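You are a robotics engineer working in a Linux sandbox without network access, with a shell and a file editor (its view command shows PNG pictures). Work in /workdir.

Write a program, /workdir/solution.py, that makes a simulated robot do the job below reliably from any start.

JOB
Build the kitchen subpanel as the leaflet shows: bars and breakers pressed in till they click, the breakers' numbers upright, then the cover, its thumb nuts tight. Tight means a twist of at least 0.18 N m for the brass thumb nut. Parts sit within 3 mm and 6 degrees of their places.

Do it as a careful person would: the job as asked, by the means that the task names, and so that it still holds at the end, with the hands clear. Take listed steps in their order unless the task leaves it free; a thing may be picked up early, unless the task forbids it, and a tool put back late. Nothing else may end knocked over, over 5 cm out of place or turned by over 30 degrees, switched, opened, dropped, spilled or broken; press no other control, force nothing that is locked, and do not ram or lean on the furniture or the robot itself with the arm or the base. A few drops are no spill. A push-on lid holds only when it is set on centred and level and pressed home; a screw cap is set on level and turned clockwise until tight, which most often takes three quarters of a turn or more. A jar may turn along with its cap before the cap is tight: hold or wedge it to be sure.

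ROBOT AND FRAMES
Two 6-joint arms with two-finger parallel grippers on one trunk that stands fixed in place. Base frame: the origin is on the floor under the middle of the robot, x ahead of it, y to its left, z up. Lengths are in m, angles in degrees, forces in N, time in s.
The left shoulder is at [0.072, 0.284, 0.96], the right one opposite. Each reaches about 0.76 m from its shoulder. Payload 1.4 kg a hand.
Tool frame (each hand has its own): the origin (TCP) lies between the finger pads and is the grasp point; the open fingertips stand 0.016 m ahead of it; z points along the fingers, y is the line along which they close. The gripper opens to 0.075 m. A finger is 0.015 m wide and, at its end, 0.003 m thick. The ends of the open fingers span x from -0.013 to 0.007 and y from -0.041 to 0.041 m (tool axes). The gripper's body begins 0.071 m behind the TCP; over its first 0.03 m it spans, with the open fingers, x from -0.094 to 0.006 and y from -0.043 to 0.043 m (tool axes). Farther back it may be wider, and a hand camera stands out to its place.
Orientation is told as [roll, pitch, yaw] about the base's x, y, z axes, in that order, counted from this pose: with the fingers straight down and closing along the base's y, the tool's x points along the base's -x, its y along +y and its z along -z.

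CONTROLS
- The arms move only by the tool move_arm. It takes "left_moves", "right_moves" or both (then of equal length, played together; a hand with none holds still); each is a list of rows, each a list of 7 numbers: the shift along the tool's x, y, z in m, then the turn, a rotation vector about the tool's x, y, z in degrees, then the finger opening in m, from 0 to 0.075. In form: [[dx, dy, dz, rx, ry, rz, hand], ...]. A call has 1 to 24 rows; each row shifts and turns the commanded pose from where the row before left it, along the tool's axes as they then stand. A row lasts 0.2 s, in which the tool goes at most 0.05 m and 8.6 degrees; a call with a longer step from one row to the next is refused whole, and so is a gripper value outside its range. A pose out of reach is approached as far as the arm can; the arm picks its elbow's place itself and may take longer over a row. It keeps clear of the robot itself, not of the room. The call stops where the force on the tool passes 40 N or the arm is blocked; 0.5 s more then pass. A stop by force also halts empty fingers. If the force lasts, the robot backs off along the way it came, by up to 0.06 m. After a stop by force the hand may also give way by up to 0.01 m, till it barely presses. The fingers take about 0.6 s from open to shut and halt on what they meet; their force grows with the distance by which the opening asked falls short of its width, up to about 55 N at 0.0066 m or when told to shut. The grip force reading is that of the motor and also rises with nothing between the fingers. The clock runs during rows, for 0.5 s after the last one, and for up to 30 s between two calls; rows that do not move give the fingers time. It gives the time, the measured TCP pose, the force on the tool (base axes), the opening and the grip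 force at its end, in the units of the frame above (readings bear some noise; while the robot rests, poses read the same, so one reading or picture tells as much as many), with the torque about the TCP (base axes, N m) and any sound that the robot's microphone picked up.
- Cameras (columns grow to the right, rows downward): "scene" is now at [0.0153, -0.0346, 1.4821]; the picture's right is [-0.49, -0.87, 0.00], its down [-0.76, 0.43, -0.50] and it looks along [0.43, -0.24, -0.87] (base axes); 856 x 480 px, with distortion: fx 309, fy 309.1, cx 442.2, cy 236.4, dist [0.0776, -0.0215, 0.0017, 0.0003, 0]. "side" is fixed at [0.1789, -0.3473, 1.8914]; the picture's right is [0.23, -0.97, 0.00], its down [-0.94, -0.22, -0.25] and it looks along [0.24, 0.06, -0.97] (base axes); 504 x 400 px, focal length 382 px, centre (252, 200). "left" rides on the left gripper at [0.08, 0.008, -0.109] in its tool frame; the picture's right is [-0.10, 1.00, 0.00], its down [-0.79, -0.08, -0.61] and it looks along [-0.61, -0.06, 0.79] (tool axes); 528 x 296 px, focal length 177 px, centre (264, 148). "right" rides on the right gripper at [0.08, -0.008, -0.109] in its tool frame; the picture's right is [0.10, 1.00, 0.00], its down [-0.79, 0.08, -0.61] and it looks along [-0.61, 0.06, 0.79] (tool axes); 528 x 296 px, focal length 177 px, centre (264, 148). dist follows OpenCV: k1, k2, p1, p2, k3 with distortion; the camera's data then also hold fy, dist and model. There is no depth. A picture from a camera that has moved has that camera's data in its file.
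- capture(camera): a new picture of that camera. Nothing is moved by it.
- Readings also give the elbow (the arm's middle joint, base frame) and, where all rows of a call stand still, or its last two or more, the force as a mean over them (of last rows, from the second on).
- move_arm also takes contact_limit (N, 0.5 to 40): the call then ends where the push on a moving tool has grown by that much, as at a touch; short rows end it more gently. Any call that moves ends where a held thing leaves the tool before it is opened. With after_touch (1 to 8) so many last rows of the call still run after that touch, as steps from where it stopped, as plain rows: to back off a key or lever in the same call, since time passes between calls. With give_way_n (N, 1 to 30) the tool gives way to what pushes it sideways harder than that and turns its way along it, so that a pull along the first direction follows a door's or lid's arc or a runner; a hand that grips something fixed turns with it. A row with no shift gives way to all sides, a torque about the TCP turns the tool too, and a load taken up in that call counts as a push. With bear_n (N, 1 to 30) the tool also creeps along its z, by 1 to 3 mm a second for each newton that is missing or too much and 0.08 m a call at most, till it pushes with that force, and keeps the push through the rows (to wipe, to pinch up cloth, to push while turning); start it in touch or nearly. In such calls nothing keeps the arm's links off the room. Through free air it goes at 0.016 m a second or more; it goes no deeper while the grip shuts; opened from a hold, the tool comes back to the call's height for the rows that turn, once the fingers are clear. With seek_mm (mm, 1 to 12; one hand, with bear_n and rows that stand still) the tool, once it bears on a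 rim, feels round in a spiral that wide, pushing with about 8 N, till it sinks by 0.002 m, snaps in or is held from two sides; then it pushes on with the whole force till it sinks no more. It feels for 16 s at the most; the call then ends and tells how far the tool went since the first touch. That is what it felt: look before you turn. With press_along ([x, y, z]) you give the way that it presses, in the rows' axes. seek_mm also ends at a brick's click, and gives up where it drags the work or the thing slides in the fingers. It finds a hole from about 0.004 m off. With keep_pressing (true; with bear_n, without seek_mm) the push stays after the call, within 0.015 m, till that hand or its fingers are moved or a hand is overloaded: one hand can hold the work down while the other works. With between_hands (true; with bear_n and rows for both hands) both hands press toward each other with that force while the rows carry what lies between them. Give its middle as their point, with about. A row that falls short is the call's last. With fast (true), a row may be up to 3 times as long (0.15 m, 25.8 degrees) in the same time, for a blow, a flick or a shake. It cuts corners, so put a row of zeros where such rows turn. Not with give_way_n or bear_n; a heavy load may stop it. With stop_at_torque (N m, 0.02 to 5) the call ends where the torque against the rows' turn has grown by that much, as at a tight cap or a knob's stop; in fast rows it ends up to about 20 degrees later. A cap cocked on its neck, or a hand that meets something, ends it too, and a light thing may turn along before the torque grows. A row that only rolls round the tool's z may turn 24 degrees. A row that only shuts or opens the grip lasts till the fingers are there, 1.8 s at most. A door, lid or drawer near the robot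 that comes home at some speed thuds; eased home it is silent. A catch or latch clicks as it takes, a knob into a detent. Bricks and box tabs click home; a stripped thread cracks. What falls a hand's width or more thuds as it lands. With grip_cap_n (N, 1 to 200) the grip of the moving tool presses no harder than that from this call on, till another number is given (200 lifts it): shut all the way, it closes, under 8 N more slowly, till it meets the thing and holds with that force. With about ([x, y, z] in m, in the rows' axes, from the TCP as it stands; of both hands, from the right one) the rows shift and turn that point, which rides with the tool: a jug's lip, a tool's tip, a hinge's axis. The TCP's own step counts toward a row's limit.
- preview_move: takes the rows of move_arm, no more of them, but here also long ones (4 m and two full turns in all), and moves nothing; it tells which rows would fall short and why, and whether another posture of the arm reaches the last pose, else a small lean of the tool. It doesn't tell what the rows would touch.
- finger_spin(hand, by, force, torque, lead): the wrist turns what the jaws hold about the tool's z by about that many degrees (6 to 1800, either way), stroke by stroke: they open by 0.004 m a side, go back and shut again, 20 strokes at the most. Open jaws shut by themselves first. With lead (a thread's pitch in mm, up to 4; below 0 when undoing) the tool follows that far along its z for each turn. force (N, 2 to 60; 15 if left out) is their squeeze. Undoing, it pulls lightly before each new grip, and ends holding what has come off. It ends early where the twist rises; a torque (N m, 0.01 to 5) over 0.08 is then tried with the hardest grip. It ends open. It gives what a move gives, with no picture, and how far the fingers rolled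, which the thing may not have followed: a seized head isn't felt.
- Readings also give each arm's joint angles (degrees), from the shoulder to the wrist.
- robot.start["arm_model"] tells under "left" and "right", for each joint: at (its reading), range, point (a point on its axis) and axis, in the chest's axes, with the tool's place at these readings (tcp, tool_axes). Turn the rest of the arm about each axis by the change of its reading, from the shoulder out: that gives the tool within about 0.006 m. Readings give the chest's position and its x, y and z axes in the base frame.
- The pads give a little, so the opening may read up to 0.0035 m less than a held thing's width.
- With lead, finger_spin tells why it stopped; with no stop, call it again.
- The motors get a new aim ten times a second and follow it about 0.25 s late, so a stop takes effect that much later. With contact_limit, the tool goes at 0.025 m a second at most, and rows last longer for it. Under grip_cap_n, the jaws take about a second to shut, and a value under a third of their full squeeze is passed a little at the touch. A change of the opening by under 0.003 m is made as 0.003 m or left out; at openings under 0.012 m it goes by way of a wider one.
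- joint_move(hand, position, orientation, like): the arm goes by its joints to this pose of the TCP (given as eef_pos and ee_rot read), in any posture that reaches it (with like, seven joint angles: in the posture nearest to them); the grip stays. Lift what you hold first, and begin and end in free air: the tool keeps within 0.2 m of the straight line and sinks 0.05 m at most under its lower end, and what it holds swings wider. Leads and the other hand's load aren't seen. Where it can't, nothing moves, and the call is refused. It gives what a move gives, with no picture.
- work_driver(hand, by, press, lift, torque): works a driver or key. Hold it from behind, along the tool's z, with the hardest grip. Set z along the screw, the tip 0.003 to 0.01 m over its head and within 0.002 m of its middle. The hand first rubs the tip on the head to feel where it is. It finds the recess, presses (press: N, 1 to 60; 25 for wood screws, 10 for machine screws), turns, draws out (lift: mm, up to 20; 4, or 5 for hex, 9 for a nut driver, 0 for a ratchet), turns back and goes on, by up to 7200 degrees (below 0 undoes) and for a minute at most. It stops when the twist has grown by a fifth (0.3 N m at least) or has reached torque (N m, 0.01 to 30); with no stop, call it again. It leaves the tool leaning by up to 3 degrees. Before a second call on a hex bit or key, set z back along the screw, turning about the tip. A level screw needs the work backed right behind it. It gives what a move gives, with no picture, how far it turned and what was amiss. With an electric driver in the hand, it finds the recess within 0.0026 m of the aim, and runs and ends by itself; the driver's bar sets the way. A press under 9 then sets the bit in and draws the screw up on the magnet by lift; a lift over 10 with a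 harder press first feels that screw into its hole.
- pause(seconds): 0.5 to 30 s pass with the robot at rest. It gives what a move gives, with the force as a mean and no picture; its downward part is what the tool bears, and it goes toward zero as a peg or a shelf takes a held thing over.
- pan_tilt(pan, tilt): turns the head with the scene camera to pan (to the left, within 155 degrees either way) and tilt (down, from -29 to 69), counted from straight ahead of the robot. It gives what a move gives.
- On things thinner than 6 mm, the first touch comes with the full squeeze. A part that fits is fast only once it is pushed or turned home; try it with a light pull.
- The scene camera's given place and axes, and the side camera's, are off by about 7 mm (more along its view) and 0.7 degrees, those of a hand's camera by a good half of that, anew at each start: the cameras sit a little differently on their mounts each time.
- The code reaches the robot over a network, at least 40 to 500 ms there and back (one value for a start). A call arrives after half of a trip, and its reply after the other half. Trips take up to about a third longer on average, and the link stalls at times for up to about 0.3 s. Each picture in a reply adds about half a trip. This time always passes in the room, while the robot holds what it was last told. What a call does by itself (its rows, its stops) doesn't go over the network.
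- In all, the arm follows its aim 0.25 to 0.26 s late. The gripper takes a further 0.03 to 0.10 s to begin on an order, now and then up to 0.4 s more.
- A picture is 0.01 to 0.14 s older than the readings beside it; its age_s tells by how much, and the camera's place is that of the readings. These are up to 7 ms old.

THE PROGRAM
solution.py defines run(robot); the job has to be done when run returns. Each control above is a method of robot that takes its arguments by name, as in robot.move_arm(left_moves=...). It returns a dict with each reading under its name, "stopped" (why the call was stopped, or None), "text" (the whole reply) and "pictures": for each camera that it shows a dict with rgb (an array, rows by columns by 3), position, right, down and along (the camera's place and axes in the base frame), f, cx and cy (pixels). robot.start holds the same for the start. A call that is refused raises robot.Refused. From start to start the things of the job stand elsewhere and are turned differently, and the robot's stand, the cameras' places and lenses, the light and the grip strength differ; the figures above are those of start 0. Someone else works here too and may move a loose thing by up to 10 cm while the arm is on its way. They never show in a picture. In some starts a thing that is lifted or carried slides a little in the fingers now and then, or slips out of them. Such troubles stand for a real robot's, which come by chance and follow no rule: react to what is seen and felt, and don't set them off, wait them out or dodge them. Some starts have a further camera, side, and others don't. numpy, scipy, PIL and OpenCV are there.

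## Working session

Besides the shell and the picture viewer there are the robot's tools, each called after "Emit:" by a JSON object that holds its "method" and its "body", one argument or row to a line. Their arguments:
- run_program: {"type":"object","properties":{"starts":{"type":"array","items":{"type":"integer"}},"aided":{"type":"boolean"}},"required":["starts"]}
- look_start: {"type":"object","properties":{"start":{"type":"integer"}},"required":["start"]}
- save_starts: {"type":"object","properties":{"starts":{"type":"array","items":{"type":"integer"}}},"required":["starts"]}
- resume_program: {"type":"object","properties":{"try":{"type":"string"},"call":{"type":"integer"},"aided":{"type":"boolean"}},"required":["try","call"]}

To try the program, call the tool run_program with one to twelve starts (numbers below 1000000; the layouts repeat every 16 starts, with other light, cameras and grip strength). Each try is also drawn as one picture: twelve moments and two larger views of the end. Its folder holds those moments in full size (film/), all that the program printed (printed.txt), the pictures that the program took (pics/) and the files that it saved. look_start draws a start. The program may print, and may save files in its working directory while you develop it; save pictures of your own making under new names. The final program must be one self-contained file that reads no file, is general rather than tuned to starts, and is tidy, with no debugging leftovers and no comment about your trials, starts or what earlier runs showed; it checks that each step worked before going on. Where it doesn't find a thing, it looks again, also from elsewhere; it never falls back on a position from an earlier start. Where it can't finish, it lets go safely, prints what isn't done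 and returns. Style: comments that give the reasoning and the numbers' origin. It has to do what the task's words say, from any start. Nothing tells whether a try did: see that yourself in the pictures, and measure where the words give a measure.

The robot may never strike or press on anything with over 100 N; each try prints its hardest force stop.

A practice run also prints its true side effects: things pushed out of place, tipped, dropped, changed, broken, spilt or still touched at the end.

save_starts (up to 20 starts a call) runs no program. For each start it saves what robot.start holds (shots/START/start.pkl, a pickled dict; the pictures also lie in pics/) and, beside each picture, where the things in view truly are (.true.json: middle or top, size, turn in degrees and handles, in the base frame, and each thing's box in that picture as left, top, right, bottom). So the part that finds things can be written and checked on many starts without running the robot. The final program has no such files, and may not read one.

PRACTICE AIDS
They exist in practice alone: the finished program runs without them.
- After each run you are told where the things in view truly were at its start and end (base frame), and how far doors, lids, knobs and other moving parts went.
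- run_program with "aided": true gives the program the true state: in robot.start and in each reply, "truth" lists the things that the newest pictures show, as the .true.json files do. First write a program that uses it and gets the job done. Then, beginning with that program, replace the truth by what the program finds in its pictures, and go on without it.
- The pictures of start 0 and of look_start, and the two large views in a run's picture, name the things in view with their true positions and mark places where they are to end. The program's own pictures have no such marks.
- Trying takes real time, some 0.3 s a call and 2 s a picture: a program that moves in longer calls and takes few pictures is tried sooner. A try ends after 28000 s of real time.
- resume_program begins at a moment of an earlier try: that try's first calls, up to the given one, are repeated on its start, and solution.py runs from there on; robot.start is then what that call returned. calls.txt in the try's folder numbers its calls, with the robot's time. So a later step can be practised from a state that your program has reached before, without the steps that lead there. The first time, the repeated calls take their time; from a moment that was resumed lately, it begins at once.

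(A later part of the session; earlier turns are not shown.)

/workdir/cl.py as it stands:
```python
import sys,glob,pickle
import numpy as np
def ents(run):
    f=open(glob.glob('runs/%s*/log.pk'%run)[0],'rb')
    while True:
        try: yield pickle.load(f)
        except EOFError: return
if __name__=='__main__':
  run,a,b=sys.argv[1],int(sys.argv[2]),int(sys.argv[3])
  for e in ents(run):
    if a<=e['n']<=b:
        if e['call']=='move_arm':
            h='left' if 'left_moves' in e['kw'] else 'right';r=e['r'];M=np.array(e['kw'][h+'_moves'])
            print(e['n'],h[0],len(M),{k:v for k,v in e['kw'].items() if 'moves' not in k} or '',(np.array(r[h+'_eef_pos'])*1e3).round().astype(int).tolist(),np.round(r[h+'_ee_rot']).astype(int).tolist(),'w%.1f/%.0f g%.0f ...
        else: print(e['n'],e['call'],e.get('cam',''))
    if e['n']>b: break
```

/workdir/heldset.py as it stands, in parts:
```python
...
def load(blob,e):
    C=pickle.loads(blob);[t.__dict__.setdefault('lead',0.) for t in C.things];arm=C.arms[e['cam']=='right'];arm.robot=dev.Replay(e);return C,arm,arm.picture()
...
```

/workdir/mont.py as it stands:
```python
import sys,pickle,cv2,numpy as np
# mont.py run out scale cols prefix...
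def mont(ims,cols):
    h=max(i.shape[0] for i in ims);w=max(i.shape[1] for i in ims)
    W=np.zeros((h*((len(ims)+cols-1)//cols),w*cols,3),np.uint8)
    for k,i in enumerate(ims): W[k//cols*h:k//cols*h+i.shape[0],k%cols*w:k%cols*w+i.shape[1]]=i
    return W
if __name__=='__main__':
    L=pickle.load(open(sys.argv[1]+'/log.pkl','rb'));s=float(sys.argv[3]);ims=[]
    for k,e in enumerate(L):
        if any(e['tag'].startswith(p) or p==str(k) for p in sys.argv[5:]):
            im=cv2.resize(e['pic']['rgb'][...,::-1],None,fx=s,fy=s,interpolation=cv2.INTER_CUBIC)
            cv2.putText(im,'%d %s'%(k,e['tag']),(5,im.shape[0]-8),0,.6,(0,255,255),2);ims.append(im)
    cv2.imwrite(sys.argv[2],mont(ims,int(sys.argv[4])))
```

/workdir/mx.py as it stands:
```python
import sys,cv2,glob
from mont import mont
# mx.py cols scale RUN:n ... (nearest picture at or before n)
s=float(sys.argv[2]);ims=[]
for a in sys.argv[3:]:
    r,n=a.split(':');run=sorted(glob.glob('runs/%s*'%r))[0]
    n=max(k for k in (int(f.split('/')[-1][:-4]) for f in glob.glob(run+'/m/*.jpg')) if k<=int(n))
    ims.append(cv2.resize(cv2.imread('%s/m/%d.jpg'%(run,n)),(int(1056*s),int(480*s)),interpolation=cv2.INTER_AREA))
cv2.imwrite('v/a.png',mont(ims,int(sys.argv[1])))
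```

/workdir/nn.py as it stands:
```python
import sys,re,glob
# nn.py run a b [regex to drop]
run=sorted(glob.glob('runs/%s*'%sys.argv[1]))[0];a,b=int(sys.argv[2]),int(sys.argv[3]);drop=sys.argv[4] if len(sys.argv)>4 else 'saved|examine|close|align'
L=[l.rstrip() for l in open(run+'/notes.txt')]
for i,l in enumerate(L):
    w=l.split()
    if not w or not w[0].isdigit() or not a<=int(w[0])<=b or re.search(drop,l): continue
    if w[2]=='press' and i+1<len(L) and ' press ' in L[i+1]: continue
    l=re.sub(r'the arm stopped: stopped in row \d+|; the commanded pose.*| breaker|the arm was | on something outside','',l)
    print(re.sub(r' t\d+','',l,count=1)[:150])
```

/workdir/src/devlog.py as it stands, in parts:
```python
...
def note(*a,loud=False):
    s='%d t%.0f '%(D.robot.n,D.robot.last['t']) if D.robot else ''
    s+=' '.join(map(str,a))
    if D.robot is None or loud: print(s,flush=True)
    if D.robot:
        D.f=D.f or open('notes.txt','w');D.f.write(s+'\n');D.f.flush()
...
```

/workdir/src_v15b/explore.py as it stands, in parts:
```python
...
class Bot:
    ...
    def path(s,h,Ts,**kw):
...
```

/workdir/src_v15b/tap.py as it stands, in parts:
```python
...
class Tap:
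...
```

```bash
cd /workdir && head -22 src/kin.py; cat > build.py <<'E'
"""Builds the single-file solution from src/.  build.py [out] [minutes: keeps the logging]"""
import re,sys,dis,builtins,types
ORDER='kin cam shapes edges hand parts arm room grips colours cell search plan work'.split()
dev=len(sys.argv)>2
out=[open('src/head.txt').read().rstrip()]
for m in ORDER[:10]+['devlog','tap']*dev+ORDER[10:]:
    L=[l for l in open(f'src/{m}.py').read().split('\n') if (dev or not l.endswith('#dev')) and not re.match(r'from (%s|devlog) import \*'%'|'.join(ORDER),l)]
    out.append('\n'.join(L).strip('\n'))
s=out[0]+'\n'+'\n\n\n'.join(out[1:])+'\n'
if dev: s+='''

import sys,types,traceback
sys.modules['work']=types.ModuleType('work');sys.modules['work'].__dict__.update(globals())
for _c in (Cell,Thing,Arm,Listener,Kind,Shape,Camera): _c.__module__='work'
_run=run
def run(robot):
    D.robot=robot=Tap(robot);robot.limit=%s*60
    try: _run(robot);note('end',loud=True)
    except TimeoutError: note('TIME',loud=True)
    except Exception: note(traceback.format_exc()[-600:],loud=True)
'''%sys.argv[2]
open(sys.argv[1] if len(sys.argv)>1 else 'solution.py','w').write(s);code=compile(s,'s','exec');print(len(s.split('\n')),'lines')
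G={'__name__':'sol'};exec(code,G);used=set();attrs=set();stored=set()
def walk(c):
    for i in dis.get_instructions(c):
        if i.opname in('LOAD_GLOBAL','LOAD_NAME'):
            used.add(i.argval)
            if i.argval not in G and not hasattr(builtins,i.argval) and i.opname=='LOAD_GLOBAL': print('UNDEFINED',i.argval,c.co_name)
        if i.opname in('LOAD_ATTR','LOAD_METHOD'): attrs.add(i.argval)
        if i.opname=='STORE_ATTR': stored.add(i.argval)
    for k in c.co_consts:
        if isinstance(k,types.CodeType): walk(k)
walk(code)
if not dev: print('unused',[k for k in G if k not in used and not k.startswith('__')],'attrs never read',stored-attrs,'dev attrs',[a for a in attrs if a.startswith('last_')])
E
python build.py /tmp/tidy.py; (python mock.py 0:17 14 3 > o1.txt 2>&1 &); python mock.py 0:17 10 0 > o2.txt 2>&1; sleep 5; cat o1.txt o2.txt | cut -c1-200
```

```text
import contextlib
import functools

import numpy as np
import cv2
import scipy.linalg
from scipy.spatial.transform import Rotation

rad = np.radians


def rot(axis, angle):
    """Rotation matrix (or a stack of them) about axis 0, 1 or 2."""
    angle = np.asarray(angle, float)
    R = np.zeros(angle.shape + (3, 3))
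    i, j = (axis + 1) % 3, (axis + 2) % 3
    R[..., axis, axis] = 1
    R[..., i, i] = R[..., j, j] = np.cos(angle)
    R[..., j, i] = np.sin(angle)
    R[..., i, j] = -np.sin(angle)
    return R

2941 lines
unused ['run'] attrs never read {'sides', 'force', 'weight'} dev attrs []
   25 rake over 13.3 [1 -176] [-86 -26]
   26 rake down 13.3 [1 -176] [-86 -26]
14 calls 1331 t 2357 cpu 91
   23 rake over 6.8 [185 6] [-34 -238]
   24 rake down 6.8 [185 6] [-34 -238]
   175 drag red breaker 0.4 right [713 -402] [22 -39]
   575 drag blue breaker 0.2 right [611 -538] [-91 52]
3 calls 1589 t 2917 cpu 113
   0 drag green breaker 0.3 right [691 -337] [0 -60]
   33 rake over 10.2 [164 -115] [-96 -152]
   34 rake down 10.2 [164 -115] [-96 -152]
   352 drag red breaker 0.1 right [606 -385] [-30 -52]
   430 drag red breaker 0.3 right [642 -517] [-52 91]
   584 drag blue breaker 0.0 right [542 -386] [-26 -15]
10 calls 1713 t 3074 cpu 114
   23 rake over 10.3 [143 -103] [-48 -142]
   24 rake down 10.3 [143 -103] [-48 -142]
   455 drag blue breaker 0.2 right [547 -605] [-15 26]
0 calls 1764 t 3419 cpu 87
```

```bash
cd /workdir && grep -n "\.sides\|\.weight\b\|\.force\b" src/*.py | grep -v "^src/explore\|^src/lab" | cut -c1-200; cp -r src src_v16; python build.py solution.py 165; mkdir -p /tmp/tt && cd /tmp/tt && cat > t.py <<'E'
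import pickle,runpy,types,numpy as np
G={'__name__':'whatever'};exec(compile(open('/workdir/solution.py').read(),'s','exec'),G)
st=pickle.load(open('/workdir/shots/0/start.pkl','rb'))
class R:
    start=st;n=0
    class Refused(Exception): pass
r=G['Tap'](R());G['D'].robot=r
C=G['Cell'](r);C.things=[G['Thing']('cover')];G['save'](C,'x');G['snap'](C,'y')
E
python t.py && cat notes.txt && cd /workdir && python - <<'E'
import sys,pickle;sys.path[:0]=['src']
import work;print(pickle.load(open('/tmp/tt/c/0.cell','rb')).things[0].kind)
E
df -h /workdir | tail -1; du -sh runs
```

```text
src/arm.py:57:        self.force = np.array(reply.get(self.hand + "_mean force", reply[self.hand + "_ft_force"]))
src/edges.py:43:            self.paints, self.sides = np.array(paints).T, np.stack(sides, 1)
src/edges.py:145:                self.miss, self.weight = b - J @ x, w
3100 lines
0 t0 saved x cpu 2 rss 94
<grips.Kind object at 0x7f0222dca360>
/dev/vda        252G   18G   65G  22% /
15G	runs
```

Emit:
{"method": "run_program", "body": {
  "starts": [161,162,163,164,165,166,167,168,169,170,171]
}}

```text
start 161: the program ran to its end; ended at 3951 s after 1931 calls; force stops 0; side effects: none; picture: runs/050_start161/film.png
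truly, at the start (base frame, m): grey subpanel cover middle [0.517, 0.306, 0.74], turned 0.0 degrees; red breaker middle [0.501, -0.222, 0.742], turned 66.0 degrees; blue breaker middle [0.47, -0.399, 0.742], turned -66.0 degrees; white breaker middle [0.616, -0.375, 0.742], turned 147.0 degrees; wide green breaker middle [0.716, -0.079, 0.755], turned -20.0 degrees; red breaker middle [0.321, -0.164, 0.742], turned -18.0 degrees; red breaker middle [0.391, -0.27, 0.742], turned 93.0 degrees; blue breaker middle [0.38, -0.335, 0.764], turned -88.0 degrees; white breaker middle [0.355, -0.399, 0.742], turned -54.0 degrees; blue breaker middle [0.669, -0.238, 0.742], turned -77.0 degrees; short neutral bar middle [0.351, 0.073, 0.737], turned -62.0 degrees; short neutral bar middle [0.425, -0.002, 0.737], turned 92.0 degrees; long brass ground bar middle [0.416, 0.106, 0.737], turned 82.0 degrees; brass thumb nut middle [0.32, 0.188, 0.738], turned -46.0 degrees; brass thumb nut middle [0.379, -0.026, 0.738], turned 85.0 degrees; brass thumb nut middle [0.418, -0.167, 0.738], turned -94.0 degrees
truly, at the end (base frame, m): grey subpanel cover middle [0.551, -0.001, 0.802], turned -90.0 degrees; red breaker middle [0.55, -0.013, 0.779], turned -90.0 degrees; blue breaker middle [0.55, -0.064, 0.779], turned -89.0 degrees; white breaker middle [0.55, -0.089, 0.779], turned -90.0 degrees; wide green breaker middle [0.55, 0.025, 0.779], turned -90.0 degrees; red breaker middle [0.55, 0.114, 0.779], turned -90.0 degrees; red breaker middle [0.55, -0.038, 0.779], turned -90.0 degrees; blue breaker middle [0.55, 0.089, 0.779], turned -90.0 degrees; white breaker middle [0.55, 0.063, 0.779], turned -90.0 degrees; blue breaker middle [0.55, -0.115, 0.779], turned -90.0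 degrees; short neutral bar middle [0.482, 0.058, 0.766], turned -90.0 degrees; short neutral bar middle [0.482, -0.058, 0.766], turned -90.0 degrees; long brass ground bar middle [0.618, 0.0, 0.766], turned 90.0 degrees; brass thumb nut middle [0.468, 0.132, 0.801], turned 3.0 degrees; brass thumb nut middle [0.632, 0.132, 0.801], turned 36.0 degrees; brass thumb nut middle [0.468, -0.132, 0.801], turned -99.0 degrees
Setback with the neutral bar: the fingers missed
Setback with the cover: left hand out of reach, approached as far as the arm can
The subpanel is built.
1931 t3951 end

start 162: the program ran to its end; ended at 2984 s after 1631 calls; force stops 0; side effects: none; picture: runs/050_start162/film.png
truly, at the start (base frame, m): grey subpanel cover middle [0.529, 0.315, 0.74], turned 11.0 degrees; red breaker middle [0.688, -0.309, 0.742], turned 147.0 degrees; blue breaker middle [0.639, -0.459, 0.742], turned -14.0 degrees; white breaker middle [0.475, -0.263, 0.742], turned -18.0 degrees; wide green breaker middle [0.509, -0.374, 0.755], turned -156.0 degrees; red breaker middle [0.403, -0.205, 0.742], turned -18.0 degrees; red breaker middle [0.664, -0.192, 0.742], turned 117.0 degrees; blue breaker middle [0.574, -0.239, 0.742], turned -176.0 degrees; white breaker middle [0.347, -0.299, 0.742], turned -69.0 degrees; blue breaker middle [0.394, -0.469, 0.742], turned 84.0 degrees; short neutral bar middle [0.423, 0.13, 0.742], turned -95.0 degrees; short neutral bar middle [0.4, 0.034, 0.742], turned -55.0 degrees; long brass ground bar middle [0.403, -0.091, 0.742], turned -93.0 degrees; brass thumb nut middle [0.36, 0.139, 0.738], turned 156.0 degrees; brass thumb nut middle [0.351, -0.052, 0.738], turned -157.0 degrees; brass thumb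 nut middle [0.331, 0.082, 0.738], turned 110.0 degrees
truly, at the end (base frame, m): grey subpanel cover middle [0.55, -0.001, 0.802], turned -90.0 degrees; red breaker middle [0.55, -0.038, 0.779], turned -90.0 degrees; blue breaker middle [0.55, -0.064, 0.779], turned -90.0 degrees; white breaker middle [0.55, 0.063, 0.779], turned -90.0 degrees; wide green breaker middle [0.55, 0.025, 0.779], turned -90.0 degrees; red breaker middle [0.55, 0.114, 0.779], turned -91.0 degrees; red breaker middle [0.55, -0.013, 0.779], turned -91.0 degrees; blue breaker middle [0.55, 0.089, 0.779], turned -91.0 degrees; white breaker middle [0.55, -0.089, 0.779], turned -90.0 degrees; blue breaker middle [0.55, -0.115, 0.779], turned -89.0 degrees; short neutral bar middle [0.482, -0.058, 0.766], turned 90.0 degrees; short neutral bar middle [0.482, 0.058, 0.766], turned -90.0 degrees; long brass ground bar middle [0.618, 0.0, 0.766], turned -90.0 degrees; brass thumb nut middle [0.468, 0.132, 0.801], turned 140.0 degrees; brass thumb nut middle [0.632, -0.132, 0.801], turned -35.0 degrees; brass thumb nut middle [0.632, 0.132, 0.801], turned -33.0 degrees
Setback with the white breaker: the grasp doesn't suit the place
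The subpanel is built.
1631 t2984 end

start 163: the program ran to its end; ended at 4005 s after 2090 calls; force stops 0; side effects: none; picture: runs/050_start163/film.png
truly, at the start (base frame, m): grey subpanel cover middle [0.455, 0.233, 0.74], turned 178.0 degrees; red breaker middle [0.576, -0.412, 0.764], turned -93.0 degrees; blue breaker middle [0.622, -0.527, 0.742], turned 156.0 degrees; white breaker middle [0.363, -0.487, 0.742], turned 93.0 degrees; wide green breaker middle [0.575, -0.33, 0.755], turned 82.0 degrees; red breaker middle [0.35, -0.355, 0.742], turned 126.0 degrees; red breaker middle [0.685, -0.408, 0.742], turned -18.0 degrees; blue breaker middle [0.439, -0.473, 0.742], turned -177.0 degrees; white breaker middle [0.465, -0.359, 0.742], turned -41.0 degrees; blue breaker middle [0.497, -0.531, 0.742], turned -87.0 degrees; short neutral bar middle [0.735, -0.094, 0.737], turned 103.0 degrees; short neutral bar middle [0.381, 0.004, 0.737], turned 43.0 degrees; long brass ground bar middle [0.383, -0.25, 0.737], turned 26.0 degrees; brass thumb nut middle [0.567, 0.094, 0.738], turned -10.0 degrees; brass thumb nut middle [0.423, 0.096, 0.738], turned -92.0 degrees; brass thumb nut middle [0.395, -0.169, 0.738], turned 64.0 degrees
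truly, at the end (base frame, m): grey subpanel cover middle [0.551, -0.099, 0.802], turned -90.0 degrees; red breaker middle [0.55, 0.014, 0.779], turned -90.0 degrees; blue breaker middle [0.55, -0.214, 0.779], turned -90.0 degrees; white breaker middle [0.55, -0.189, 0.779], turned -90.0 degrees; wide green breaker middle [0.55, -0.075, 0.779], turned -90.0 degrees; red breaker middle [0.55, -0.113, 0.779], turned -91.0 degrees; red breaker middle [0.55, -0.138, 0.779], turned -91.0 degrees; blue breaker middle [0.55, -0.011, 0.779], turned -90.0 degrees; white breaker middle [0.55, -0.037, 0.779], turned -90.0 degrees; blue breaker middle [0.55, -0.163, 0.779], turned -90.0 degrees; short neutral bar middle [0.482, -0.158, 0.766], turned -90.0 degrees; short neutral bar middle [0.482, -0.042, 0.766], turned 90.0 degrees; long brass ground bar middle [0.618, -0.1, 0.766], turned 90.0 degrees; brass thumb nut middle [0.468, -0.232, 0.801], turned -84.0 degrees; brass thumb nut middle [0.632, 0.032, 0.801], turned -126.0 degrees; brass thumb nut middle [0.632, -0.232, 0.801], turned 63.0 degrees
Setback with the neutral bar: the fingers missed
Setback with the neutral bar: the fingers missed
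Setback with the blue breaker: the grasp doesn't suit the place
The subpanel is built.
2090 t4005 end

start 164: the program ran to its end; ended at 4682 s after 2832 calls; force stops 3, the hardest at 40 N; side effects: cover nut is still touched; picture: runs/050_start164/film.png
truly, at the start (base frame, m): grey subpanel cover middle [0.575, 0.229, 0.74], turned 4.0 degrees; red breaker middle [0.367, -0.461, 0.742], turned -160.0 degrees; blue breaker middle [0.498, -0.347, 0.742], turned 163.0 degrees; white breaker middle [0.474, -0.269, 0.764], turned -87.0 degrees; wide green breaker middle [0.708, -0.257, 0.755], turned 78.0 degrees; red breaker middle [0.565, -0.455, 0.742], turned 6.0 degrees; red breaker middle [0.449, -0.464, 0.742], turned 5.0 degrees; blue breaker middle [0.584, -0.254, 0.742], turned 20.0 degrees; white breaker middle [0.367, -0.34, 0.742], turned -155.0 degrees; blue breaker middle [0.631, -0.366, 0.764], turned -84.0 degrees; short neutral bar middle [0.422, 0.063, 0.742], turned -98.0 degrees; short neutral bar middle [0.414, -0.047, 0.737], turned 44.0 degrees; long brass ground bar middle [0.411, -0.177, 0.737], turned 127.0 degrees; brass thumb nut middle [0.349, 0.047, 0.738], turned -163.0 degrees; brass thumb nut middle [0.346, -0.007, 0.738], turned 164.0 degrees; brass thumb nut middle [0.345, -0.093, 0.738], turned -44.0 degrees
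truly, at the end (base frame, m): grey subpanel cover middle [0.551, -0.051, 0.802], turned -90.0 degrees; red breaker middle [0.55, -0.063, 0.779], turned -89.0 degrees; blue breaker middle [0.55, -0.165, 0.779], turned -90.0 degrees; white breaker middle [0.55, -0.139, 0.779], turned -90.0 degrees; wide green breaker middle [0.55, -0.025, 0.779], turned -90.0 degrees; red breaker middle [0.55, -0.088, 0.779], turned -90.0 degrees; red breaker middle [0.55, 0.064, 0.779], turned -90.0 degrees; blue breaker middle [0.55, -0.114, 0.779], turned -90.0 degrees; white breaker middle [0.55, 0.013, 0.779], turned -90.0 degrees; blue breaker middle [0.55, 0.039, 0.779], turned -89.0 degrees; short neutral bar middle [0.482, 0.008, 0.766], turned -90.0 degrees; short neutral bar middle [0.482, -0.108, 0.766], turned -89.0 degrees; long brass ground bar middle [0.618, -0.05, 0.766], turned -90.0 degrees; brass thumb nut middle [0.632, 0.082, 0.802], turned 139.0 degrees; brass thumb nut middle [0.633, -0.183, 0.823], turned -78.0 degrees; brass thumb nut middle [0.632, -0.182, 0.807], turned -71.0 degrees
Setback with the neutral bar: the grasp doesn't suit the place
Setback with the green breaker: the grasp doesn't suit the stroke
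Setback with the thumb nut: no nut between the fingers
Setback with the thumb nut: the nut doesn't find its stud
Setback with the thumb nut: the nut doesn't find its stud
Setback with the thumb nut: the nut doesn't find its stud
Setback with the thumb nut: the nut doesn't find its stud
Setback with the thumb nut: the nut doesn't find its stud
Setback with the thumb nut: the nut doesn't find its stud
Setback with the thumb nut: stopped in row 1 (right hand): the force on the tool passed its limit at 40 N (the readings are from after the stop)
Setback with the thumb nut: stopped in row 2 (right hand): the force on the tool passed its limit at 40 N (the readings are from after the stop)
2832 t4682 TIME

start 165: the program ran to its end; ended at 3676 s after 1841 calls; force stops 0; side effects: none; picture: runs/050_start165/film.png
truly, at the start (base frame, m): grey subpanel cover middle [0.566, 0.296, 0.74], turned -13.0 degrees; red breaker middle [0.733, -0.074, 0.742], turned 0.0 degrees; blue breaker middle [0.517, -0.42, 0.742], turned -79.0 degrees; white breaker middle [0.72, -0.357, 0.742], turned -124.0 degrees; wide green breaker middle [0.378, -0.209, 0.755], turned 73.0 degrees; red breaker middle [0.432, -0.447, 0.764], turned 12.0 degrees; red breaker middle [0.375, -0.419, 0.742], turned -85.0 degrees; blue breaker middle [0.472, -0.312, 0.742], turned 81.0 degrees; white breaker middle [0.616, -0.304, 0.742], turned -127.0 degrees; blue breaker middle [0.717, -0.204, 0.742], turned 136.0 degrees; short neutral bar middle [0.385, 0.091, 0.742], turned -94.0 degrees; short neutral bar middle [0.423, 0.058, 0.737], turned 91.0 degrees; long brass ground bar middle [0.4, -0.068, 0.742], turned -81.0 degrees; brass thumb nut middle [0.347, 0.059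, 0.738], turned -92.0 degrees; brass thumb nut middle [0.551, -0.214, 0.738], turned 80.0 degrees; brass thumb nut middle [0.351, -0.05, 0.738], turned -92.0 degrees
truly, at the end (base frame, m): grey subpanel cover middle [0.551, -0.001, 0.802], turned -90.0 degrees; red breaker middle [0.55, -0.038, 0.779], turned -90.0 degrees; blue breaker middle [0.55, -0.064, 0.779], turned -89.0 degrees; white breaker middle [0.55, -0.089, 0.779], turned -90.0 degrees; wide green breaker middle [0.55, 0.025, 0.779], turned -90.0 degrees; red breaker middle [0.55, 0.114, 0.779], turned -90.0 degrees; red breaker middle [0.55, -0.013, 0.779], turned -90.0 degrees; blue breaker middle [0.55, 0.089, 0.779], turned -91.0 degrees; white breaker middle [0.55, 0.063, 0.779], turned -91.0 degrees; blue breaker middle [0.55, -0.115, 0.779], turned -89.0 degrees; short neutral bar middle [0.482, 0.058, 0.766], turned -90.0 degrees; short neutral bar middle [0.482, -0.058, 0.766], turned -90.0 degrees; long brass ground bar middle [0.618, 0.0, 0.766], turned -90.0 degrees; brass thumb nut middle [0.632, 0.132, 0.801], turned 145.0 degrees; brass thumb nut middle [0.468, -0.132, 0.801], turned 93.0 degrees; brass thumb nut middle [0.468, 0.132, 0.801], turned -78.0 degrees
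Setback with the white breaker: stopped in row 2 (left hand): the held thing left the tool
The subpanel is built.
1841 t3676 end

start 166: the program ran to its end; ended at 3772 s after 1883 calls; force stops 0; side effects: none; picture: runs/050_start166/film.png
truly, at the start (base frame, m): grey subpanel cover middle [0.577, 0.307, 0.74], turned 1.0 degrees; red breaker middle [0.708, -0.412, 0.742], turned 43.0 degrees; blue breaker middle [0.585, -0.341, 0.764], turned -94.0 degrees; white breaker middle [0.699, -0.173, 0.742], turned -86.0 degrees; wide green breaker middle [0.582, -0.225, 0.755], turned -179.0 degrees; red breaker middle [0.357, -0.287, 0.742], turned 88.0 degrees; red breaker middle [0.455, -0.31, 0.764], turned -101.0 degrees; blue breaker middle [0.462, -0.225, 0.742], turned -97.0 degrees; white breaker middle [0.473, -0.404, 0.742], turned 65.0 degrees; blue breaker middle [0.729, -0.295, 0.742], turned -174.0 degrees; short neutral bar middle [0.398, 0.106, 0.742], turned -92.0 degrees; short neutral bar middle [0.393, -0.064, 0.737], turned 11.0 degrees; long brass ground bar middle [0.383, -0.16, 0.737], turned -160.0 degrees; brass thumb nut middle [0.386, 0.22, 0.738], turned 86.0 degrees; brass thumb nut middle [0.341, 0.081, 0.738], turned 81.0 degrees; brass thumb nut middle [0.512, -0.169, 0.738], turned -156.0 degrees
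truly, at the end (base frame, m): grey subpanel cover middle [0.551, 0.0, 0.802], turned -90.0 degrees; red breaker middle [0.55, -0.038, 0.779], turned -90.0 degrees; blue breaker middle [0.55, 0.089, 0.779], turned -91.0 degrees; white breaker middle [0.55, -0.089, 0.779], turned -90.0 degrees; wide green breaker middle [0.55, 0.025, 0.779], turned -90.0 degrees; red breaker middle [0.55, -0.013, 0.779], turned -90.0 degrees; red breaker middle [0.55, 0.114, 0.779], turned -90.0 degrees; blue breaker middle [0.55, -0.064, 0.779], turned -90.0 degrees; white breaker middle [0.55, 0.063, 0.779], turned -90.0 degrees; blue breaker middle [0.55, -0.115, 0.779], turned -90.0 degrees; short neutral bar middle [0.482, 0.058, 0.766], turned -90.0 degrees; short neutral bar middle [0.482, -0.058, 0.766], turned 90.0 degrees; long brass ground bar middle [0.618, 0.0, 0.766], turned 90.0 degrees; brass thumb nut middle [0.468, 0.132, 0.801], turned 151.0 degrees; brass thumb nut middle [0.632, 0.132, 0.801], turned 118.0 degrees; brass thumb nut middle [0.468, -0.132, 0.801], turned -177.0 degrees
Setback with the red breaker: stopped in row 10 (right hand): the arm was blocked (hand on something outside)
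The subpanel is built.
1883 t3772 end

start 167: the program ran to its end; ended at 3392 s after 1754 calls; force stops 0; side effects: none; picture: runs/050_start167/film.png
truly, at the start (base frame, m): grey subpanel cover middle [0.472, 0.41, 0.74], turned -2.0 degrees; red breaker middle [0.489, -0.331, 0.764], turned -1.0 degrees; blue breaker middle [0.354, -0.328, 0.742], turned -25.0 degrees; white breaker middle [0.695, -0.29, 0.742], turned -68.0 degrees; wide green breaker middle [0.568, -0.1, 0.764], turned -100.0 degrees; red breaker middle [0.441, -0.33, 0.742], turned 136.0 degrees; red breaker middle [0.478, -0.166, 0.764], turned -83.0 degrees; blue breaker middle [0.427, -0.23, 0.742], turned -94.0 degrees; white breaker middle [0.584, -0.327, 0.742], turned 85.0 degrees; blue breaker middle [0.687, -0.177, 0.742], turned 79.0 degrees; short neutral bar middle [0.425, 0.093, 0.737], turned -92.0 degrees; short neutral bar middle [0.697, -0.081, 0.737], turned 8.0 degrees; long brass ground bar middle [0.446, -0.092, 0.737], turned 167.0 degrees; brass thumb nut middle [0.343, 0.008, 0.738], turned -58.0 degrees; brass thumb nut middle [0.366, 0.081, 0.738], turned -78.0 degrees; brass thumb nut middle [0.341, -0.173, 0.738], turned 22.0 degrees
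truly, at the end (base frame, m): grey subpanel cover middle [0.551, 0.099, 0.802], turned -90.0 degrees; red breaker middle [0.55, 0.214, 0.779], turned -89.0 degrees; blue breaker middle [0.55, 0.036, 0.779], turned -90.0 degrees; white breaker middle [0.55, 0.011, 0.779], turned -90.0 degrees; wide green breaker middle [0.55, 0.125, 0.779], turned -90.0 degrees; red breaker middle [0.55, 0.062, 0.779], turned -90.0 degrees; red breaker middle [0.55, 0.087, 0.779], turned -90.0 degrees; blue breaker middle [0.55, 0.189, 0.779], turned -90.0 degrees; white breaker middle [0.55, 0.163, 0.779], turned -89.0 degrees; blue breaker middle [0.55, -0.015, 0.779], turned -90.0 degrees; short neutral bar middle [0.482, 0.158, 0.766], turned 89.0 degrees; short neutral bar middle [0.482, 0.042, 0.766], turned 90.0 degrees; long brass ground bar middle [0.618, 0.1, 0.766], turned 90.0 degrees; brass thumb nut middle [0.632, 0.232, 0.801], turned -18.0 degrees; brass thumb nut middle [0.468, 0.232, 0.801], turned -62.0 degrees; brass thumb nut middle [0.468, -0.032, 0.801], turned -96.0 degrees
Setback with the cover: left hand out of reach, approached as far as the arm can
The subpanel is built.
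1754 t3392 end

start 168: the program ran to its end; ended at 4933 s after 2300 calls; force stops 0; side effects: none; picture: runs/050_start168/film.png
truly, at the start (base frame, m): grey subpanel cover middle [0.586, 0.248, 0.74], turned 12.0 degrees; red breaker middle [0.75, -0.429, 0.742], turned -86.0 degrees; blue breaker middle [0.532, -0.474, 0.742], turned 1.0 degrees; white breaker middle [0.466, -0.152, 0.742], turned -167.0 degrees; wide green breaker middle [0.748, -0.295, 0.755], turned -81.0 degrees; red breaker middle [0.388, -0.239, 0.742], turned -38.0 degrees; red breaker middle [0.633, -0.399, 0.742], turned 112.0 degrees; blue breaker middle [0.423, -0.492, 0.742], turned 144.0 degrees; white breaker middle [0.52, -0.271, 0.742], turned -64.0 degrees; blue breaker middle [0.637, -0.279, 0.742], turned -59.0 degrees; short neutral bar middle [0.411, -0.053, 0.737], turned 85.0 degrees; short neutral bar middle [0.757, -0.113, 0.737], turned -71.0 degrees; long brass ground bar middle [0.413, 0.053, 0.737], turned -102.0 degrees; brass thumb nut middle [0.401, -0.174, 0.738], turned -22.0 degrees; brass thumb nut middle [0.38, 0.192, 0.738], turned 88.0 degrees; brass thumb nut middle [0.479, -0.022, 0.738], turned -47.0 degrees
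truly, at the end (base frame, m): grey subpanel cover middle [0.601, -0.049, 0.802], turned -90.0 degrees; red breaker middle [0.6, -0.088, 0.779], turned -90.0 degrees; blue breaker middle [0.6, -0.114, 0.779], turned -90.0 degrees; white breaker middle [0.6, -0.139, 0.779], turned -90.0 degrees; wide green breaker middle [0.6, -0.025, 0.779], turned -90.0 degrees; red breaker middle [0.6, 0.064, 0.779], turned -90.0 degrees; red breaker middle [0.6, -0.063, 0.779], turned -90.0 degrees; blue breaker middle [0.6, -0.165, 0.779], turned -90.0 degrees; white breaker middle [0.6, 0.013, 0.779], turned -90.0 degrees; blue breaker middle [0.6, 0.039, 0.779], turned -90.0 degrees; short neutral bar middle [0.532, -0.108, 0.766], turned -90.0 degrees; short neutral bar middle [0.532, 0.008, 0.766], turned -90.0 degrees; long brass ground bar middle [0.668, -0.05, 0.766], turned -90.0 degrees; brass thumb nut middle [0.682, -0.182, 0.801], turned -39.0 degrees; brass thumb nut middle [0.518, 0.082, 0.801], turned -37.0 degrees; brass thumb nut middle [0.518, -0.182, 0.801], turned -113.0 degrees
Setback with the neutral bar: stopped in row 11 (left hand): the held thing left the tool
Setback with the neutral bar: the bar doesn't find its pocket
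Setback with the blue breaker: stopped in row 19 (right hand): the held thing left the tool
Setback with the white breaker: stopped in row 2 (right hand): the held thing left the tool
Setback with the thumb nut: stopped in row 1 (right hand): the held thing left the tool
The subpanel is built.
2300 t4932 end

start 169: the program ran to its end; ended at 4236 s after 2239 calls; force stops 0; side effects: none; picture: runs/050_start169/film.png
truly, at the start (base frame, m): grey subpanel cover middle [0.558, 0.541, 0.74], turned -18.0 degrees; red breaker middle [0.625, 0.012, 0.742], turned -97.0 degrees; blue breaker middle [0.462, -0.088, 0.742], turned 91.0 degrees; white breaker middle [0.635, -0.092, 0.742], turned 14.0 degrees; wide green breaker middle [0.497, 0.003, 0.755], turned 87.0 degrees; red breaker middle [0.325, -0.185, 0.742], turned -81.0 degrees; red breaker middle [0.4, 0.03, 0.742], turned -3.0 degrees; blue breaker middle [0.274, 0.075, 0.742], turned -174.0 degrees; white breaker middle [0.309, -0.031, 0.742], turned 0.0 degrees; blue breaker middle [0.56, -0.227, 0.742], turned 117.0 degrees; short neutral bar middle [0.341, 0.391, 0.737], turned -58.0 degrees; short neutral bar middle [0.632, 0.201, 0.737], turned 105.0 degrees; long brass ground bar middle [0.365, 0.276, 0.737], turned 66.0 degrees; brass thumb nut middle [0.287, 0.468, 0.738], turned -24.0 degrees; brass thumb nut middle [0.279, 0.23, 0.738], turned 172.0 degrees; brass thumb nut middle [0.502, 0.078, 0.738], turned -81.0 degrees
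truly, at the end (base frame, m): grey subpanel cover middle [0.501, 0.25, 0.802], turned -90.0 degrees; red breaker middle [0.5, 0.212, 0.779], turned -91.0 degrees; blue breaker middle [0.5, 0.186, 0.779], turned -91.0 degrees; white breaker middle [0.5, 0.313, 0.779], turned -90.0 degrees; wide green breaker middle [0.5, 0.275, 0.779], turned -89.0 degrees; red breaker middle [0.5, 0.237, 0.779], turned -90.0 degrees; red breaker middle [0.5, 0.364, 0.779], turned -90.0 degrees; blue breaker middle [0.5, 0.339, 0.779], turned -89.0 degrees; white breaker middle [0.5, 0.161, 0.779], turned -91.0 degrees; blue breaker middle [0.5, 0.135, 0.779], turned -90.0 degrees; short neutral bar middle [0.432, 0.308, 0.766], turned 89.0 degrees; short neutral bar middle [0.432, 0.192, 0.766], turned -90.0 degrees; long brass ground bar middle [0.568, 0.25, 0.766], turned -90.0 degrees; brass thumb nut middle [0.582, 0.118, 0.801], turned 43.0 degrees; brass thumb nut middle [0.418, 0.382, 0.801], turned 127.0 degrees; brass thumb nut middle [0.418, 0.118, 0.801], turned -98.0 degrees
Setback with the ground bar: the fingers missed
Setback with the neutral bar: the bar doesn't find its pocket
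Setback with the neutral bar: the bar doesn't find its pocket
Setback with the neutral bar: the fingers missed
Setback with the neutral bar: the fingers missed
Setback with the red breaker: stopped in row 2 (right hand): the held thing left the tool
Setback with the red breaker: stopped in row 1 (right hand): the held thing left the tool
Setback with the blue breaker: stopped in row 2 (left hand): the held thing left the tool
The subpanel is built.
2239 t4236 end

start 170: the program ran to its end; ended at 4022 s after 2320 calls; force stops 0; side effects: none; picture: runs/050_start170/film.png
truly, at the start (base frame, m): grey subpanel cover middle [0.596, 0.221, 0.74], turned -6.0 degrees; red breaker middle [0.662, -0.5, 0.742], turned 170.0 degrees; blue breaker middle [0.5, -0.38, 0.742], turned -66.0 degrees; white breaker middle [0.519, -0.305, 0.742], turned -137.0 degrees; wide green breaker middle [0.72, -0.348, 0.755], turned -140.0 degrees; red breaker middle [0.391, -0.552, 0.742], turned 116.0 degrees; red breaker middle [0.715, -0.217, 0.742], turned 148.0 degrees; blue breaker middle [0.365, -0.275, 0.742], turned 143.0 degrees; white breaker middle [0.387, -0.438, 0.742], turned -29.0 degrees; blue breaker middle [0.511, -0.494, 0.742], turned 139.0 degrees; short neutral bar middle [0.414, 0.046, 0.742], turned -81.0 degrees; short neutral bar middle [0.403, -0.072, 0.737], turned -132.0 degrees; long brass ground bar middle [0.414, -0.174, 0.742], turned -91.0 degrees; brass thumb nut middle [0.365, 0.001, 0.738], turned 33.0 degrees; brass thumb nut middle [0.336, -0.057, 0.738], turned -85.0 degrees; brass thumb nut middle [0.32, -0.104, 0.738], turned -147.0 degrees
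truly, at the end (base frame, m): grey subpanel cover middle [0.55, -0.1, 0.802], turned -90.0 degrees; red breaker middle [0.55, -0.138, 0.779], turned -90.0 degrees; blue breaker middle [0.55, -0.011, 0.779], turned -90.0 degrees; white breaker middle [0.55, -0.189, 0.779], turned -89.0 degrees; wide green breaker middle [0.55, -0.075, 0.779], turned -90.0 degrees; red breaker middle [0.55, 0.014, 0.779], turned -90.0 degrees; red breaker middle [0.55, -0.113, 0.779], turned -90.0 degrees; blue breaker middle [0.55, -0.215, 0.779], turned -90.0 degrees; white breaker middle [0.55, -0.037, 0.779], turned -90.0 degrees; blue breaker middle [0.55, -0.164, 0.779], turned -90.0 degrees; short neutral bar middle [0.482, -0.042, 0.766], turned -90.0 degrees; short neutral bar middle [0.482, -0.158, 0.766], turned 90.0 degrees; long brass ground bar middle [0.618, -0.1, 0.766], turned -90.0 degrees; brass thumb nut middle [0.632, 0.032, 0.801], turned -31.0 degrees; brass thumb nut middle [0.632, -0.232, 0.801], turned -137.0 degrees; brass thumb nut middle [0.468, -0.232, 0.801], turned -119.0 degrees
Setback with the neutral bar: stopped in row 6 (right hand): the held thing left the tool
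Setback with the green breaker: the fingers lost their hold
Setback with the green breaker: stopped in row 1 (right hand): the held thing left the tool
Setback with the red breaker: the breaker doesn't find its place
Setback with the red breaker: stopped in row 4 (right hand): the held thing left the tool
Setback with the red breaker: the grasp doesn't suit the place
Setback with the blue breaker: stopped in row 1 (right hand): the held thing left the tool
Setback with the blue breaker: the grasp doesn't suit the place
Setback with the thumb nut: no nut between the fingers
Setback with the thumb nut: no nut between the fingers
Setback with the thumb nut: stopped in row 4 (right hand): the held thing left the tool
Setback with the thumb nut: no nut between the fingers
Not done: thumb nut
2320 t4022 end

start 171: the program ran to its end; ended at 4746 s after 2191 calls; force stops 0; side effects: none; picture: runs/050_start171/film.png
truly, at the start (base frame, m): grey subpanel cover middle [0.53, 0.295, 0.74], turned 18.0 degrees; red breaker middle [0.693, -0.343, 0.764], turned -113.0 degrees; blue breaker middle [0.49, -0.294, 0.742], turned 171.0 degrees; white breaker middle [0.498, -0.216, 0.764], turned -79.0 degrees; wide green breaker middle [0.599, -0.216, 0.764], turned -85.0 degrees; red breaker middle [0.5, -0.401, 0.742], turned -92.0 degrees; red breaker middle [0.611, -0.441, 0.742], turned -77.0 degrees; blue breaker middle [0.378, -0.408, 0.742], turned -156.0 degrees; white breaker middle [0.413, -0.105, 0.742], turned -178.0 degrees; blue breaker middle [0.598, -0.309, 0.764], turned -113.0 degrees; short neutral bar middle [0.326, 0.037, 0.737], turned 116.0 degrees; short neutral bar middle [0.378, 0.106, 0.737], turned 169.0 degrees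; long brass ground bar middle [0.72, -0.131, 0.737], turned 119.0 degrees; brass thumb nut middle [0.411, -0.201, 0.738], turned -40.0 degrees; brass thumb nut middle [0.34, -0.029, 0.738], turned 93.0 degrees; brass thumb nut middle [0.395, -0.26, 0.738], turned -48.0 degrees
truly, at the end (base frame, m): grey subpanel cover middle [0.551, 0.0, 0.802], turned -90.0 degrees; red breaker middle [0.55, -0.013, 0.778], turned -90.0 degrees; blue breaker middle [0.55, -0.064, 0.779], turned -89.0 degrees; white breaker middle [0.55, 0.063, 0.779], turned -90.0 degrees; wide green breaker middle [0.55, 0.025, 0.779], turned -90.0 degrees; red breaker middle [0.55, 0.114, 0.779], turned -91.0 degrees; red breaker middle [0.55, -0.038, 0.779], turned -90.0 degrees; blue breaker middle [0.55, -0.115, 0.779], turned -90.0 degrees; white breaker middle [0.55, -0.089, 0.779], turned -89.0 degrees; blue breaker middle [0.55, 0.089, 0.779], turned -91.0 degrees; short neutral bar middle [0.482, 0.058, 0.766], turned 90.0 degrees; short neutral bar middle [0.482, -0.058, 0.766], turned 90.0 degrees; long brass ground bar middle [0.618, 0.0, 0.766], turned 90.0 degrees; brass thumb nut middle [0.632, -0.132, 0.801], turned -70.0 degrees; brass thumb nut middle [0.632, 0.132, 0.801], turned -165.0 degrees; brass thumb nut middle [0.468, -0.132, 0.801], turned 50.0 degrees
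Setback with the ground bar: stopped in row 4 (right hand): the held thing left the tool
Setback with the red breaker: stopped in row 3 (right hand): the held thing left the tool
Setback with the blue breaker: the grasp doesn't suit the place
The subpanel is built.
2191 t4745 end
```

```bash
cd /workdir; python ev.py 050_start164 | grep -o "[0-9]*:CO.*" | cut -c1-1500; python ev.py 050_start170 | grep -o "[0-9]*:CO.*" | cut -c1-1500
```

```text
1232:COUlx35/35U d 1281:coverx2 1286:THUly35/35U dx2 1444:turned2175 True 1449:THUry35/35U dx2 1508:!no nut between fingers 1512:THUry35/35U dx9 1661:!nut doesn't find its stud d 1673:THUry35/35U dx9 1836:!nut doesn't find its stud d 1850:THUry35/35U dx9 2010:!nut doesn't find its stud d 2023:THUry35/35U dx9 2184:!nut doesn't find its stud d 2197:THUry25/25U dx7 sx2 dx2 2342:!nut doesn't find its stud d 2355:THUry25/25U dx8 sx2 d 2526:!nut doesn't find its stud d 2539:THUry25/25U s dx5 2647:!stopped in row 1 (right hand): t d 2659:THUry25/25U s dx8 2787:!stopped in row 2 (right hand): t d 2801:THUry35/35U d 
1354:COUlx25/25Urx50/50Urx10/10U dx3 1440:coverx2 1445:THUly40/40U dx2 1672:turned2230 True 1677:THUry30/30U dx6 1802:!no nut between fingers 1806:THUry30/30U dx2 1949:turned2195 True 1954:THUry30/30U dx2 2073:turned2190 True 2078:NOMOVEx3 2129:THEry43/40Sry40/50U 2132:hidden 2141:replan 2143:THUry33/40Ury0/0U d sx4 d sx3 d sx3 d sx2 d s 2259:!no nut between fingers 2263:NOMOVE 2293:!stopped in row 4 (right hand): t 2314:!no nut between fingers 2320:end 
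```

```bash
cd /workdir && python nn.py 050_start164 1449 1530 'saved|align|next|review' | cut -c1-170 | head -34; echo; python nn.py 050_start170 1677 1810 'saved|align|next|review|watch|down' | cut -c1-170 | head -30; echo; python nn.py 050_start170 2070 2320 'saved|align|next|review|watch|down|examine' | cut -c1-170 | head -60
```

```text
1449 plan thumb nut U[333 -85]-ry35/35-U
1453 examine thumb nut [1.68] [0.99] [478] 0 True [1 -0 0 0 0 0] lead 0.25
1453 close located 786 0.85 [1.0 0.0 -1.3] [-0.3 -0.0 -0.2]
1459 gripped [-0.8 -0.7 0.5 0.4 -0.1 0.0] w 24.3 of 26.0, open 46 [0 0 20]
1460 carry to 5 0.8
1462 watch [6.1 1.2 23.8 0.1 -2.6 -0.1] held 0.98 [0.4 -0.1 0.2 -0.0 -0.0 -0.0]  1096 0.80
1467 watch [0.1 0.9 1.6 1.4 -1.5 1.3] held 0.98 [0.5 -0.1 0.2 -0.0 0.0 -0.0]  1113 0.82
1472 watch [0.2 -0.5 -2.8 0.6 -1.6 1.4] held 0.98 [0.5 -0.2 0.2 -0.0 0.0 -0.0]  1051 0.80
1477 watch [0.7 0.6 4.0 1.7 0.6 -0.6] held 0.98 [0.5 -0.1 0.2 -0.0 -0.0 -0.0]  1148 0.81
1481 down [0.5 2.7 6.6 2.5 1.0 -0.7] [0.5 3.8 5.7 3.1 1.2 -0.9] [0.8 5.3 6.9 3.8 1.1 -0.8]
1481 felt (0, 5) -1.5 inf elev 85
1485 watch [0.3 0.1 -2.2 -0.5 0.4 -0.7] held 0.98 [0.5 -0.1 0.2 -0.0 -0.0 -0.0]  1034 0.81
1490 watch [2.3 0.0 6.3 -0.2 0.3 -1.3] held 0.98 [0.4 -0.1 0.1 -0.0 -0.1 -0.0]  1097 0.82
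1492 watch [0.5 0.0 0.0 -0.1 1.0 -1.7] held 0.98 [0.4 -0.1 0.2 -0.0 0.0 -0.0]  1080 0.81
1496 down [-1.0 0.1 5.7 -0.1 1.0 -1.7] [-0.7 -0.1 -0.9 -0.3 0.8 -1.5] [-0.3 -0.0 -0.2 -0.3 0.7 -1.4]
1496 felt (0, 0) -8.6 -7.5 elev 85
1497 watch [-0.1 0.1 -1.1 -0.3 0.6 -1.3] held 0.98 [0.5 -0.1 0.2 -0.0 0.0 -0.0]  960 0.79
1503 nut height [0.1 0.0 6.2] 0.87 1443 0.76
1508 SETBACK thumb nut no nut between the fingers
1512 plan thumb nut U[374 -250]-ry35/35-U
1516 examine thumb nut [1.70 1.69] [0.97 0.98] [470] 1 True [4 -2 0 0 0 -82] lead 0.25
1516 close located 188 0.59 [0.7 -2.4 -0.0] [-0.2 0.4 -0.4]
1521 gripped [0.2 0.3 0.4 0.0 -0.1 0.1] w 24.3 of 26.0, open 46 [0 0 20]
1522 carry to 5 0.8
1524 watch [5.6 -1.0 24.5 -1.0 -2.4 0.1] held 0.90 [0.1 -0.1 0.1 -0.0 0.3 -0.0]  1091 0.81
1529 watch [-0.8 -0.1 -0.8 1.7 -0.1 0.1] held 0.98 [0.1 -0.1 -0.1 -0.0 0.2 -0.0]  1111 0.79

1677 plan thumb nut U[322 -99]-ry30/30-U
1681 examine thumb nut [1.55] [0.77] [505] 0 True [1 1 0 0 0 0] lead 0.25
1681 close located 1038 0.71 [0.4 0.1 -1.7] [0.2 0.6 -0.2]
1687 gripped [1.4 2.1 0.6 0.0 -0.0 0.5] w 24.3 of 26.0, open 46 [0 0 20]
1688 carry to 0 3.2
1704 felt (0, 5) -0.8 inf elev 30
1725 felt (0, 0) -1.1 -0.3 elev 30
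1746 felt (2, 0) -2.1 -0.6 elev 30
1759 felt (-2, 0) -3.9 -1.9 elev 30
1778 felt (1, -2) 15.5 17.1 elev 30
1792 felt (1, 2) -2.4 -17.4 elev 30
1798 nut height [0.0 -0.0 -9.4] 0.26 1350 0.87
1802 SETBACK thumb nut no nut between the fingers
1806 plan thumb nut U[337 -50]-ry30/30-U
1809 examine thumb nut [1.54 1.54] [0.77 0.76] [514] 0 True [-2 -1 0 0 0 0] lead 0.25
1809 close located 886 0.73 [0.1 -1.2 -0.9] [-0.6 -0.4 1.6]

2071 stroke 200 True w 24.7 f 56 tz -0.03 [2.7 0.4 1.1 -4.2 0.3 -22.2] None
2073 turned 2190 True
2076 nut height [0.0 0.1 -0.1] 0.80 693 0.85
2078 NO MOVE thumb nut 0
2093 find thumb nut True 6 [50 -111 58 11 -11 -172]
2095 NO MOVE thumb nut 1
2110 find thumb nut True 5 [48 -108 74 -13 172 -15]
2112 NO MOVE thumb nut 1
2127 find thumb nut True 6 [47 -108 73 97 134 -4]
2129 plan thumb nut E[601 -204]-ry43/40-S-ry40/50-U
2132 hidden
2139 find thumb nut True 4 [48 -110 57 -4 5 -27]
2141 replan [0.9 -2.9 15.8 -156.8 -40.3 0.1] inf
2143 plan thumb nut U[600 -204]-ry33/40-U-ry0/0-U
2146 grope thumb nut 1.27 True [49 -109 60 -1 -0 -162]
2150 gripped [-0.8 1.0 -0.6 0.0 -0.6 0.2] w 24.1 of 26.0, open 46 [-4 -1 20]
2151 carry to 0 0.0
2165 close  0 0.00 [0.0 0.0 0.0] [-0.0 0.4 -0.7]
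2169 gripped [-0.8 -1.5 1.2 0.2 -0.3 0.2] w 24.1 of 26.0, open 46 [0 0 20]
2170 carry to 3 0.0
2191 felt (0, 5) -8.3 inf elev 54
2209 felt (0, 0) -4.7 0.9 elev 54
2230 felt (2, 0) -4.5 0.3 elev 54
2243 felt (-2, 0) -11.2 -5.5 elev 54
2249 nut height [-0.0 0.1 -1.3] 0.73 1960 0.86
2254 stroke 25 False w 24.8 f 22 tz 0.05 [0.5 -1.0 2.0 0.0 -0.5 -0.2] None
2259 SETBACK thumb nut no nut between the fingers
2263 NO MOVE thumb nut 0
2279 find thumb nut True 6 [-83 -133 59 -1 0 62]
2282 nut height [-0.0 0.1 -2.5] 0.85 2009 0.88
2287 stroke 25 False w 24.5 f 21 tz 0.05 [1.7 -0.4 1.9 0.1 -0.2 -0.5] None
2292 stroke 25 False w 15.0 f 22 tz 0.04 [-2.8 1.3 -1.3 -0.4 0.5 155.6] None
2293 SETBACK thumb nut stopped in row 4 (right hand): the held thing left the tool
2298 nut height [0.0 -0.0 -5.7] 0.82 1999 0.80
2303 stroke 25 False w 24.8 f 21 tz 0.04 [0.8 -0.8 3.0 -0.1 -0.3 -0.1] None
2309 stroke 25 False w 24.8 f 22 tz 0.05 [1.1 -0.7 2.1 0.0 -0.1 -0.6] None
2314 SETBACK thumb nut no nut between the fingers
2320 end
```

```bash
cd /workdir && python cl.py 050_start164 1496 1511 | cut -c1-150; python cl.py 050_start170 2243 2260 | cut -c1-150;  python mx.py 3 0.5 050_start164:1497 050_start164:1503 050_start164:1524 050_start170:1793 050_start170:1798 050_start170:2146 050_start170:2244 050_start170:2249 050_start170:2298
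```

```text
1496 r 1  [632, -190, 822] [3, 34, -107] w24.3/0 g53 F [-3, 0, 0]  
1497 capture right
1498 r 1  [632, -190, 822] [3, 34, -107] w39.1/39 g0 F [-1, 0, 1]  
1499 r 5  [627, -206, 873] [3, 34, -107] w39.1/39 g0 F [-2, 1, -2]  
1500 r 1  [630, -206, 886] [5, 35, -106] w44.5/44 g0 F [2, 0, 0]  
1501 r 24  [623, -212, 871] [2, -45, 66] w44.5/44 g0 F [7, -1, 1]  
1502 r 1  [630, -211, 869] [-4, -45, 76] w44.5/44 g0 F [10, -1, 1]  
1503 capture right
1504 r 2  [633, -186, 847] [-3, -46, 76] w44.5/44 g0 F [-3, -1, 2]  
1505 r 2  [635, -186, 843] [-4, -46, 76] w44.5/44 g0 F [0, -1, 1]  
1506 r 2  [635, -188, 832] [-4, -46, 75] w44.5/44 g0 F [9, 0, 0]  
1507 r 1 {'grip_cap_n': 25} [637, -188, 841] [-5, -47, 76] w0.0/0 g40 F [-5, 0, 0]  
1508 r 1 {'grip_cap_n': 200} [638, -188, 840] [-5, -47, 76] w44.5/44 g0 F [0, 1, 0]  
1509 r 1  [636, -188, 833] [-4, -47, 76] w44.5/44 g0 F [6, 0, 1]  
1510 r 4  [635, -188, 874] [-5, -47, 76] w44.5/44 g0 F [-13, 1, 0]  
1511 pan_tilt 
2243 r 1  [468, -234, 823] [2, 5, 48] w24.1/0 g56 F [-4, -2, 0]  
2244 capture right
2245 r 1  [469, -234, 823] [2, 4, 48] w39.1/39 g0 F [-3, -1, 1]  
2246 r 5  [470, -234, 876] [2, 5, 48] w39.1/39 g0 F [-4, 0, -2]  
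2247 r 1  [470, -234, 878] [2, 5, 48] w44.0/44 g0 F [-1, 0, -2]  
2248 r 11  [468, -231, 871] [3, 5, 127] w44.0/44 g0 F [3, 1, 0]  
2249 capture right
2250 r 2  [469, -235, 840] [3, 6, 127] w44.0/44 g0 F [-3, -1, 0]  
2251 r 2  [468, -234, 820] [3, 5, 126] w44.0/44 g0 F [0, 0, 1]  
2252 r 1 {'grip_cap_n': 25} [468, -234, 818] [3, 5, 126] w24.8/0 g22 F [-1, 0, 0]  
2253 r 24 {'stop_at_torque': 0.2} [468, -233, 818] [-3, 6, -51] w24.8/0 g22 F [0, 0, -1]  
2254 r 8 {'stop_at_torque': 0.2} [466, -231, 816] [-2, 2, -109] w24.8/0 g22 F [6, -1, -2]  
2255 r 1 {'grip_cap_n': 200} [466, -231, 816] [-2, 2, -109] w43.9/44 g0 F [2, -1, 0]  
2256 r 24  [470, -233, 823] [1, 7, 68] w43.9/44 g0 F [8, 2, 0]  
2257 r 8  [469, -234, 820] [3, 5, 126] w43.9/44 g0 F [1, 1, -1]  
2258 r 1 {'grip_cap_n': 25} [470, -235, 821] [3, 5, 126] w14.5/0 g21 F [1, 0, 0]  
2259 r 1 {'grip_cap_n': 200} [469, -235, 821] [3, 5, 126] w44.5/44 g0 F [2, 1, -1]  
2260 r 1  [470, -234, 821] [2, 5, 126] w44.5/44 g0 F [2, 1, 0]  
```

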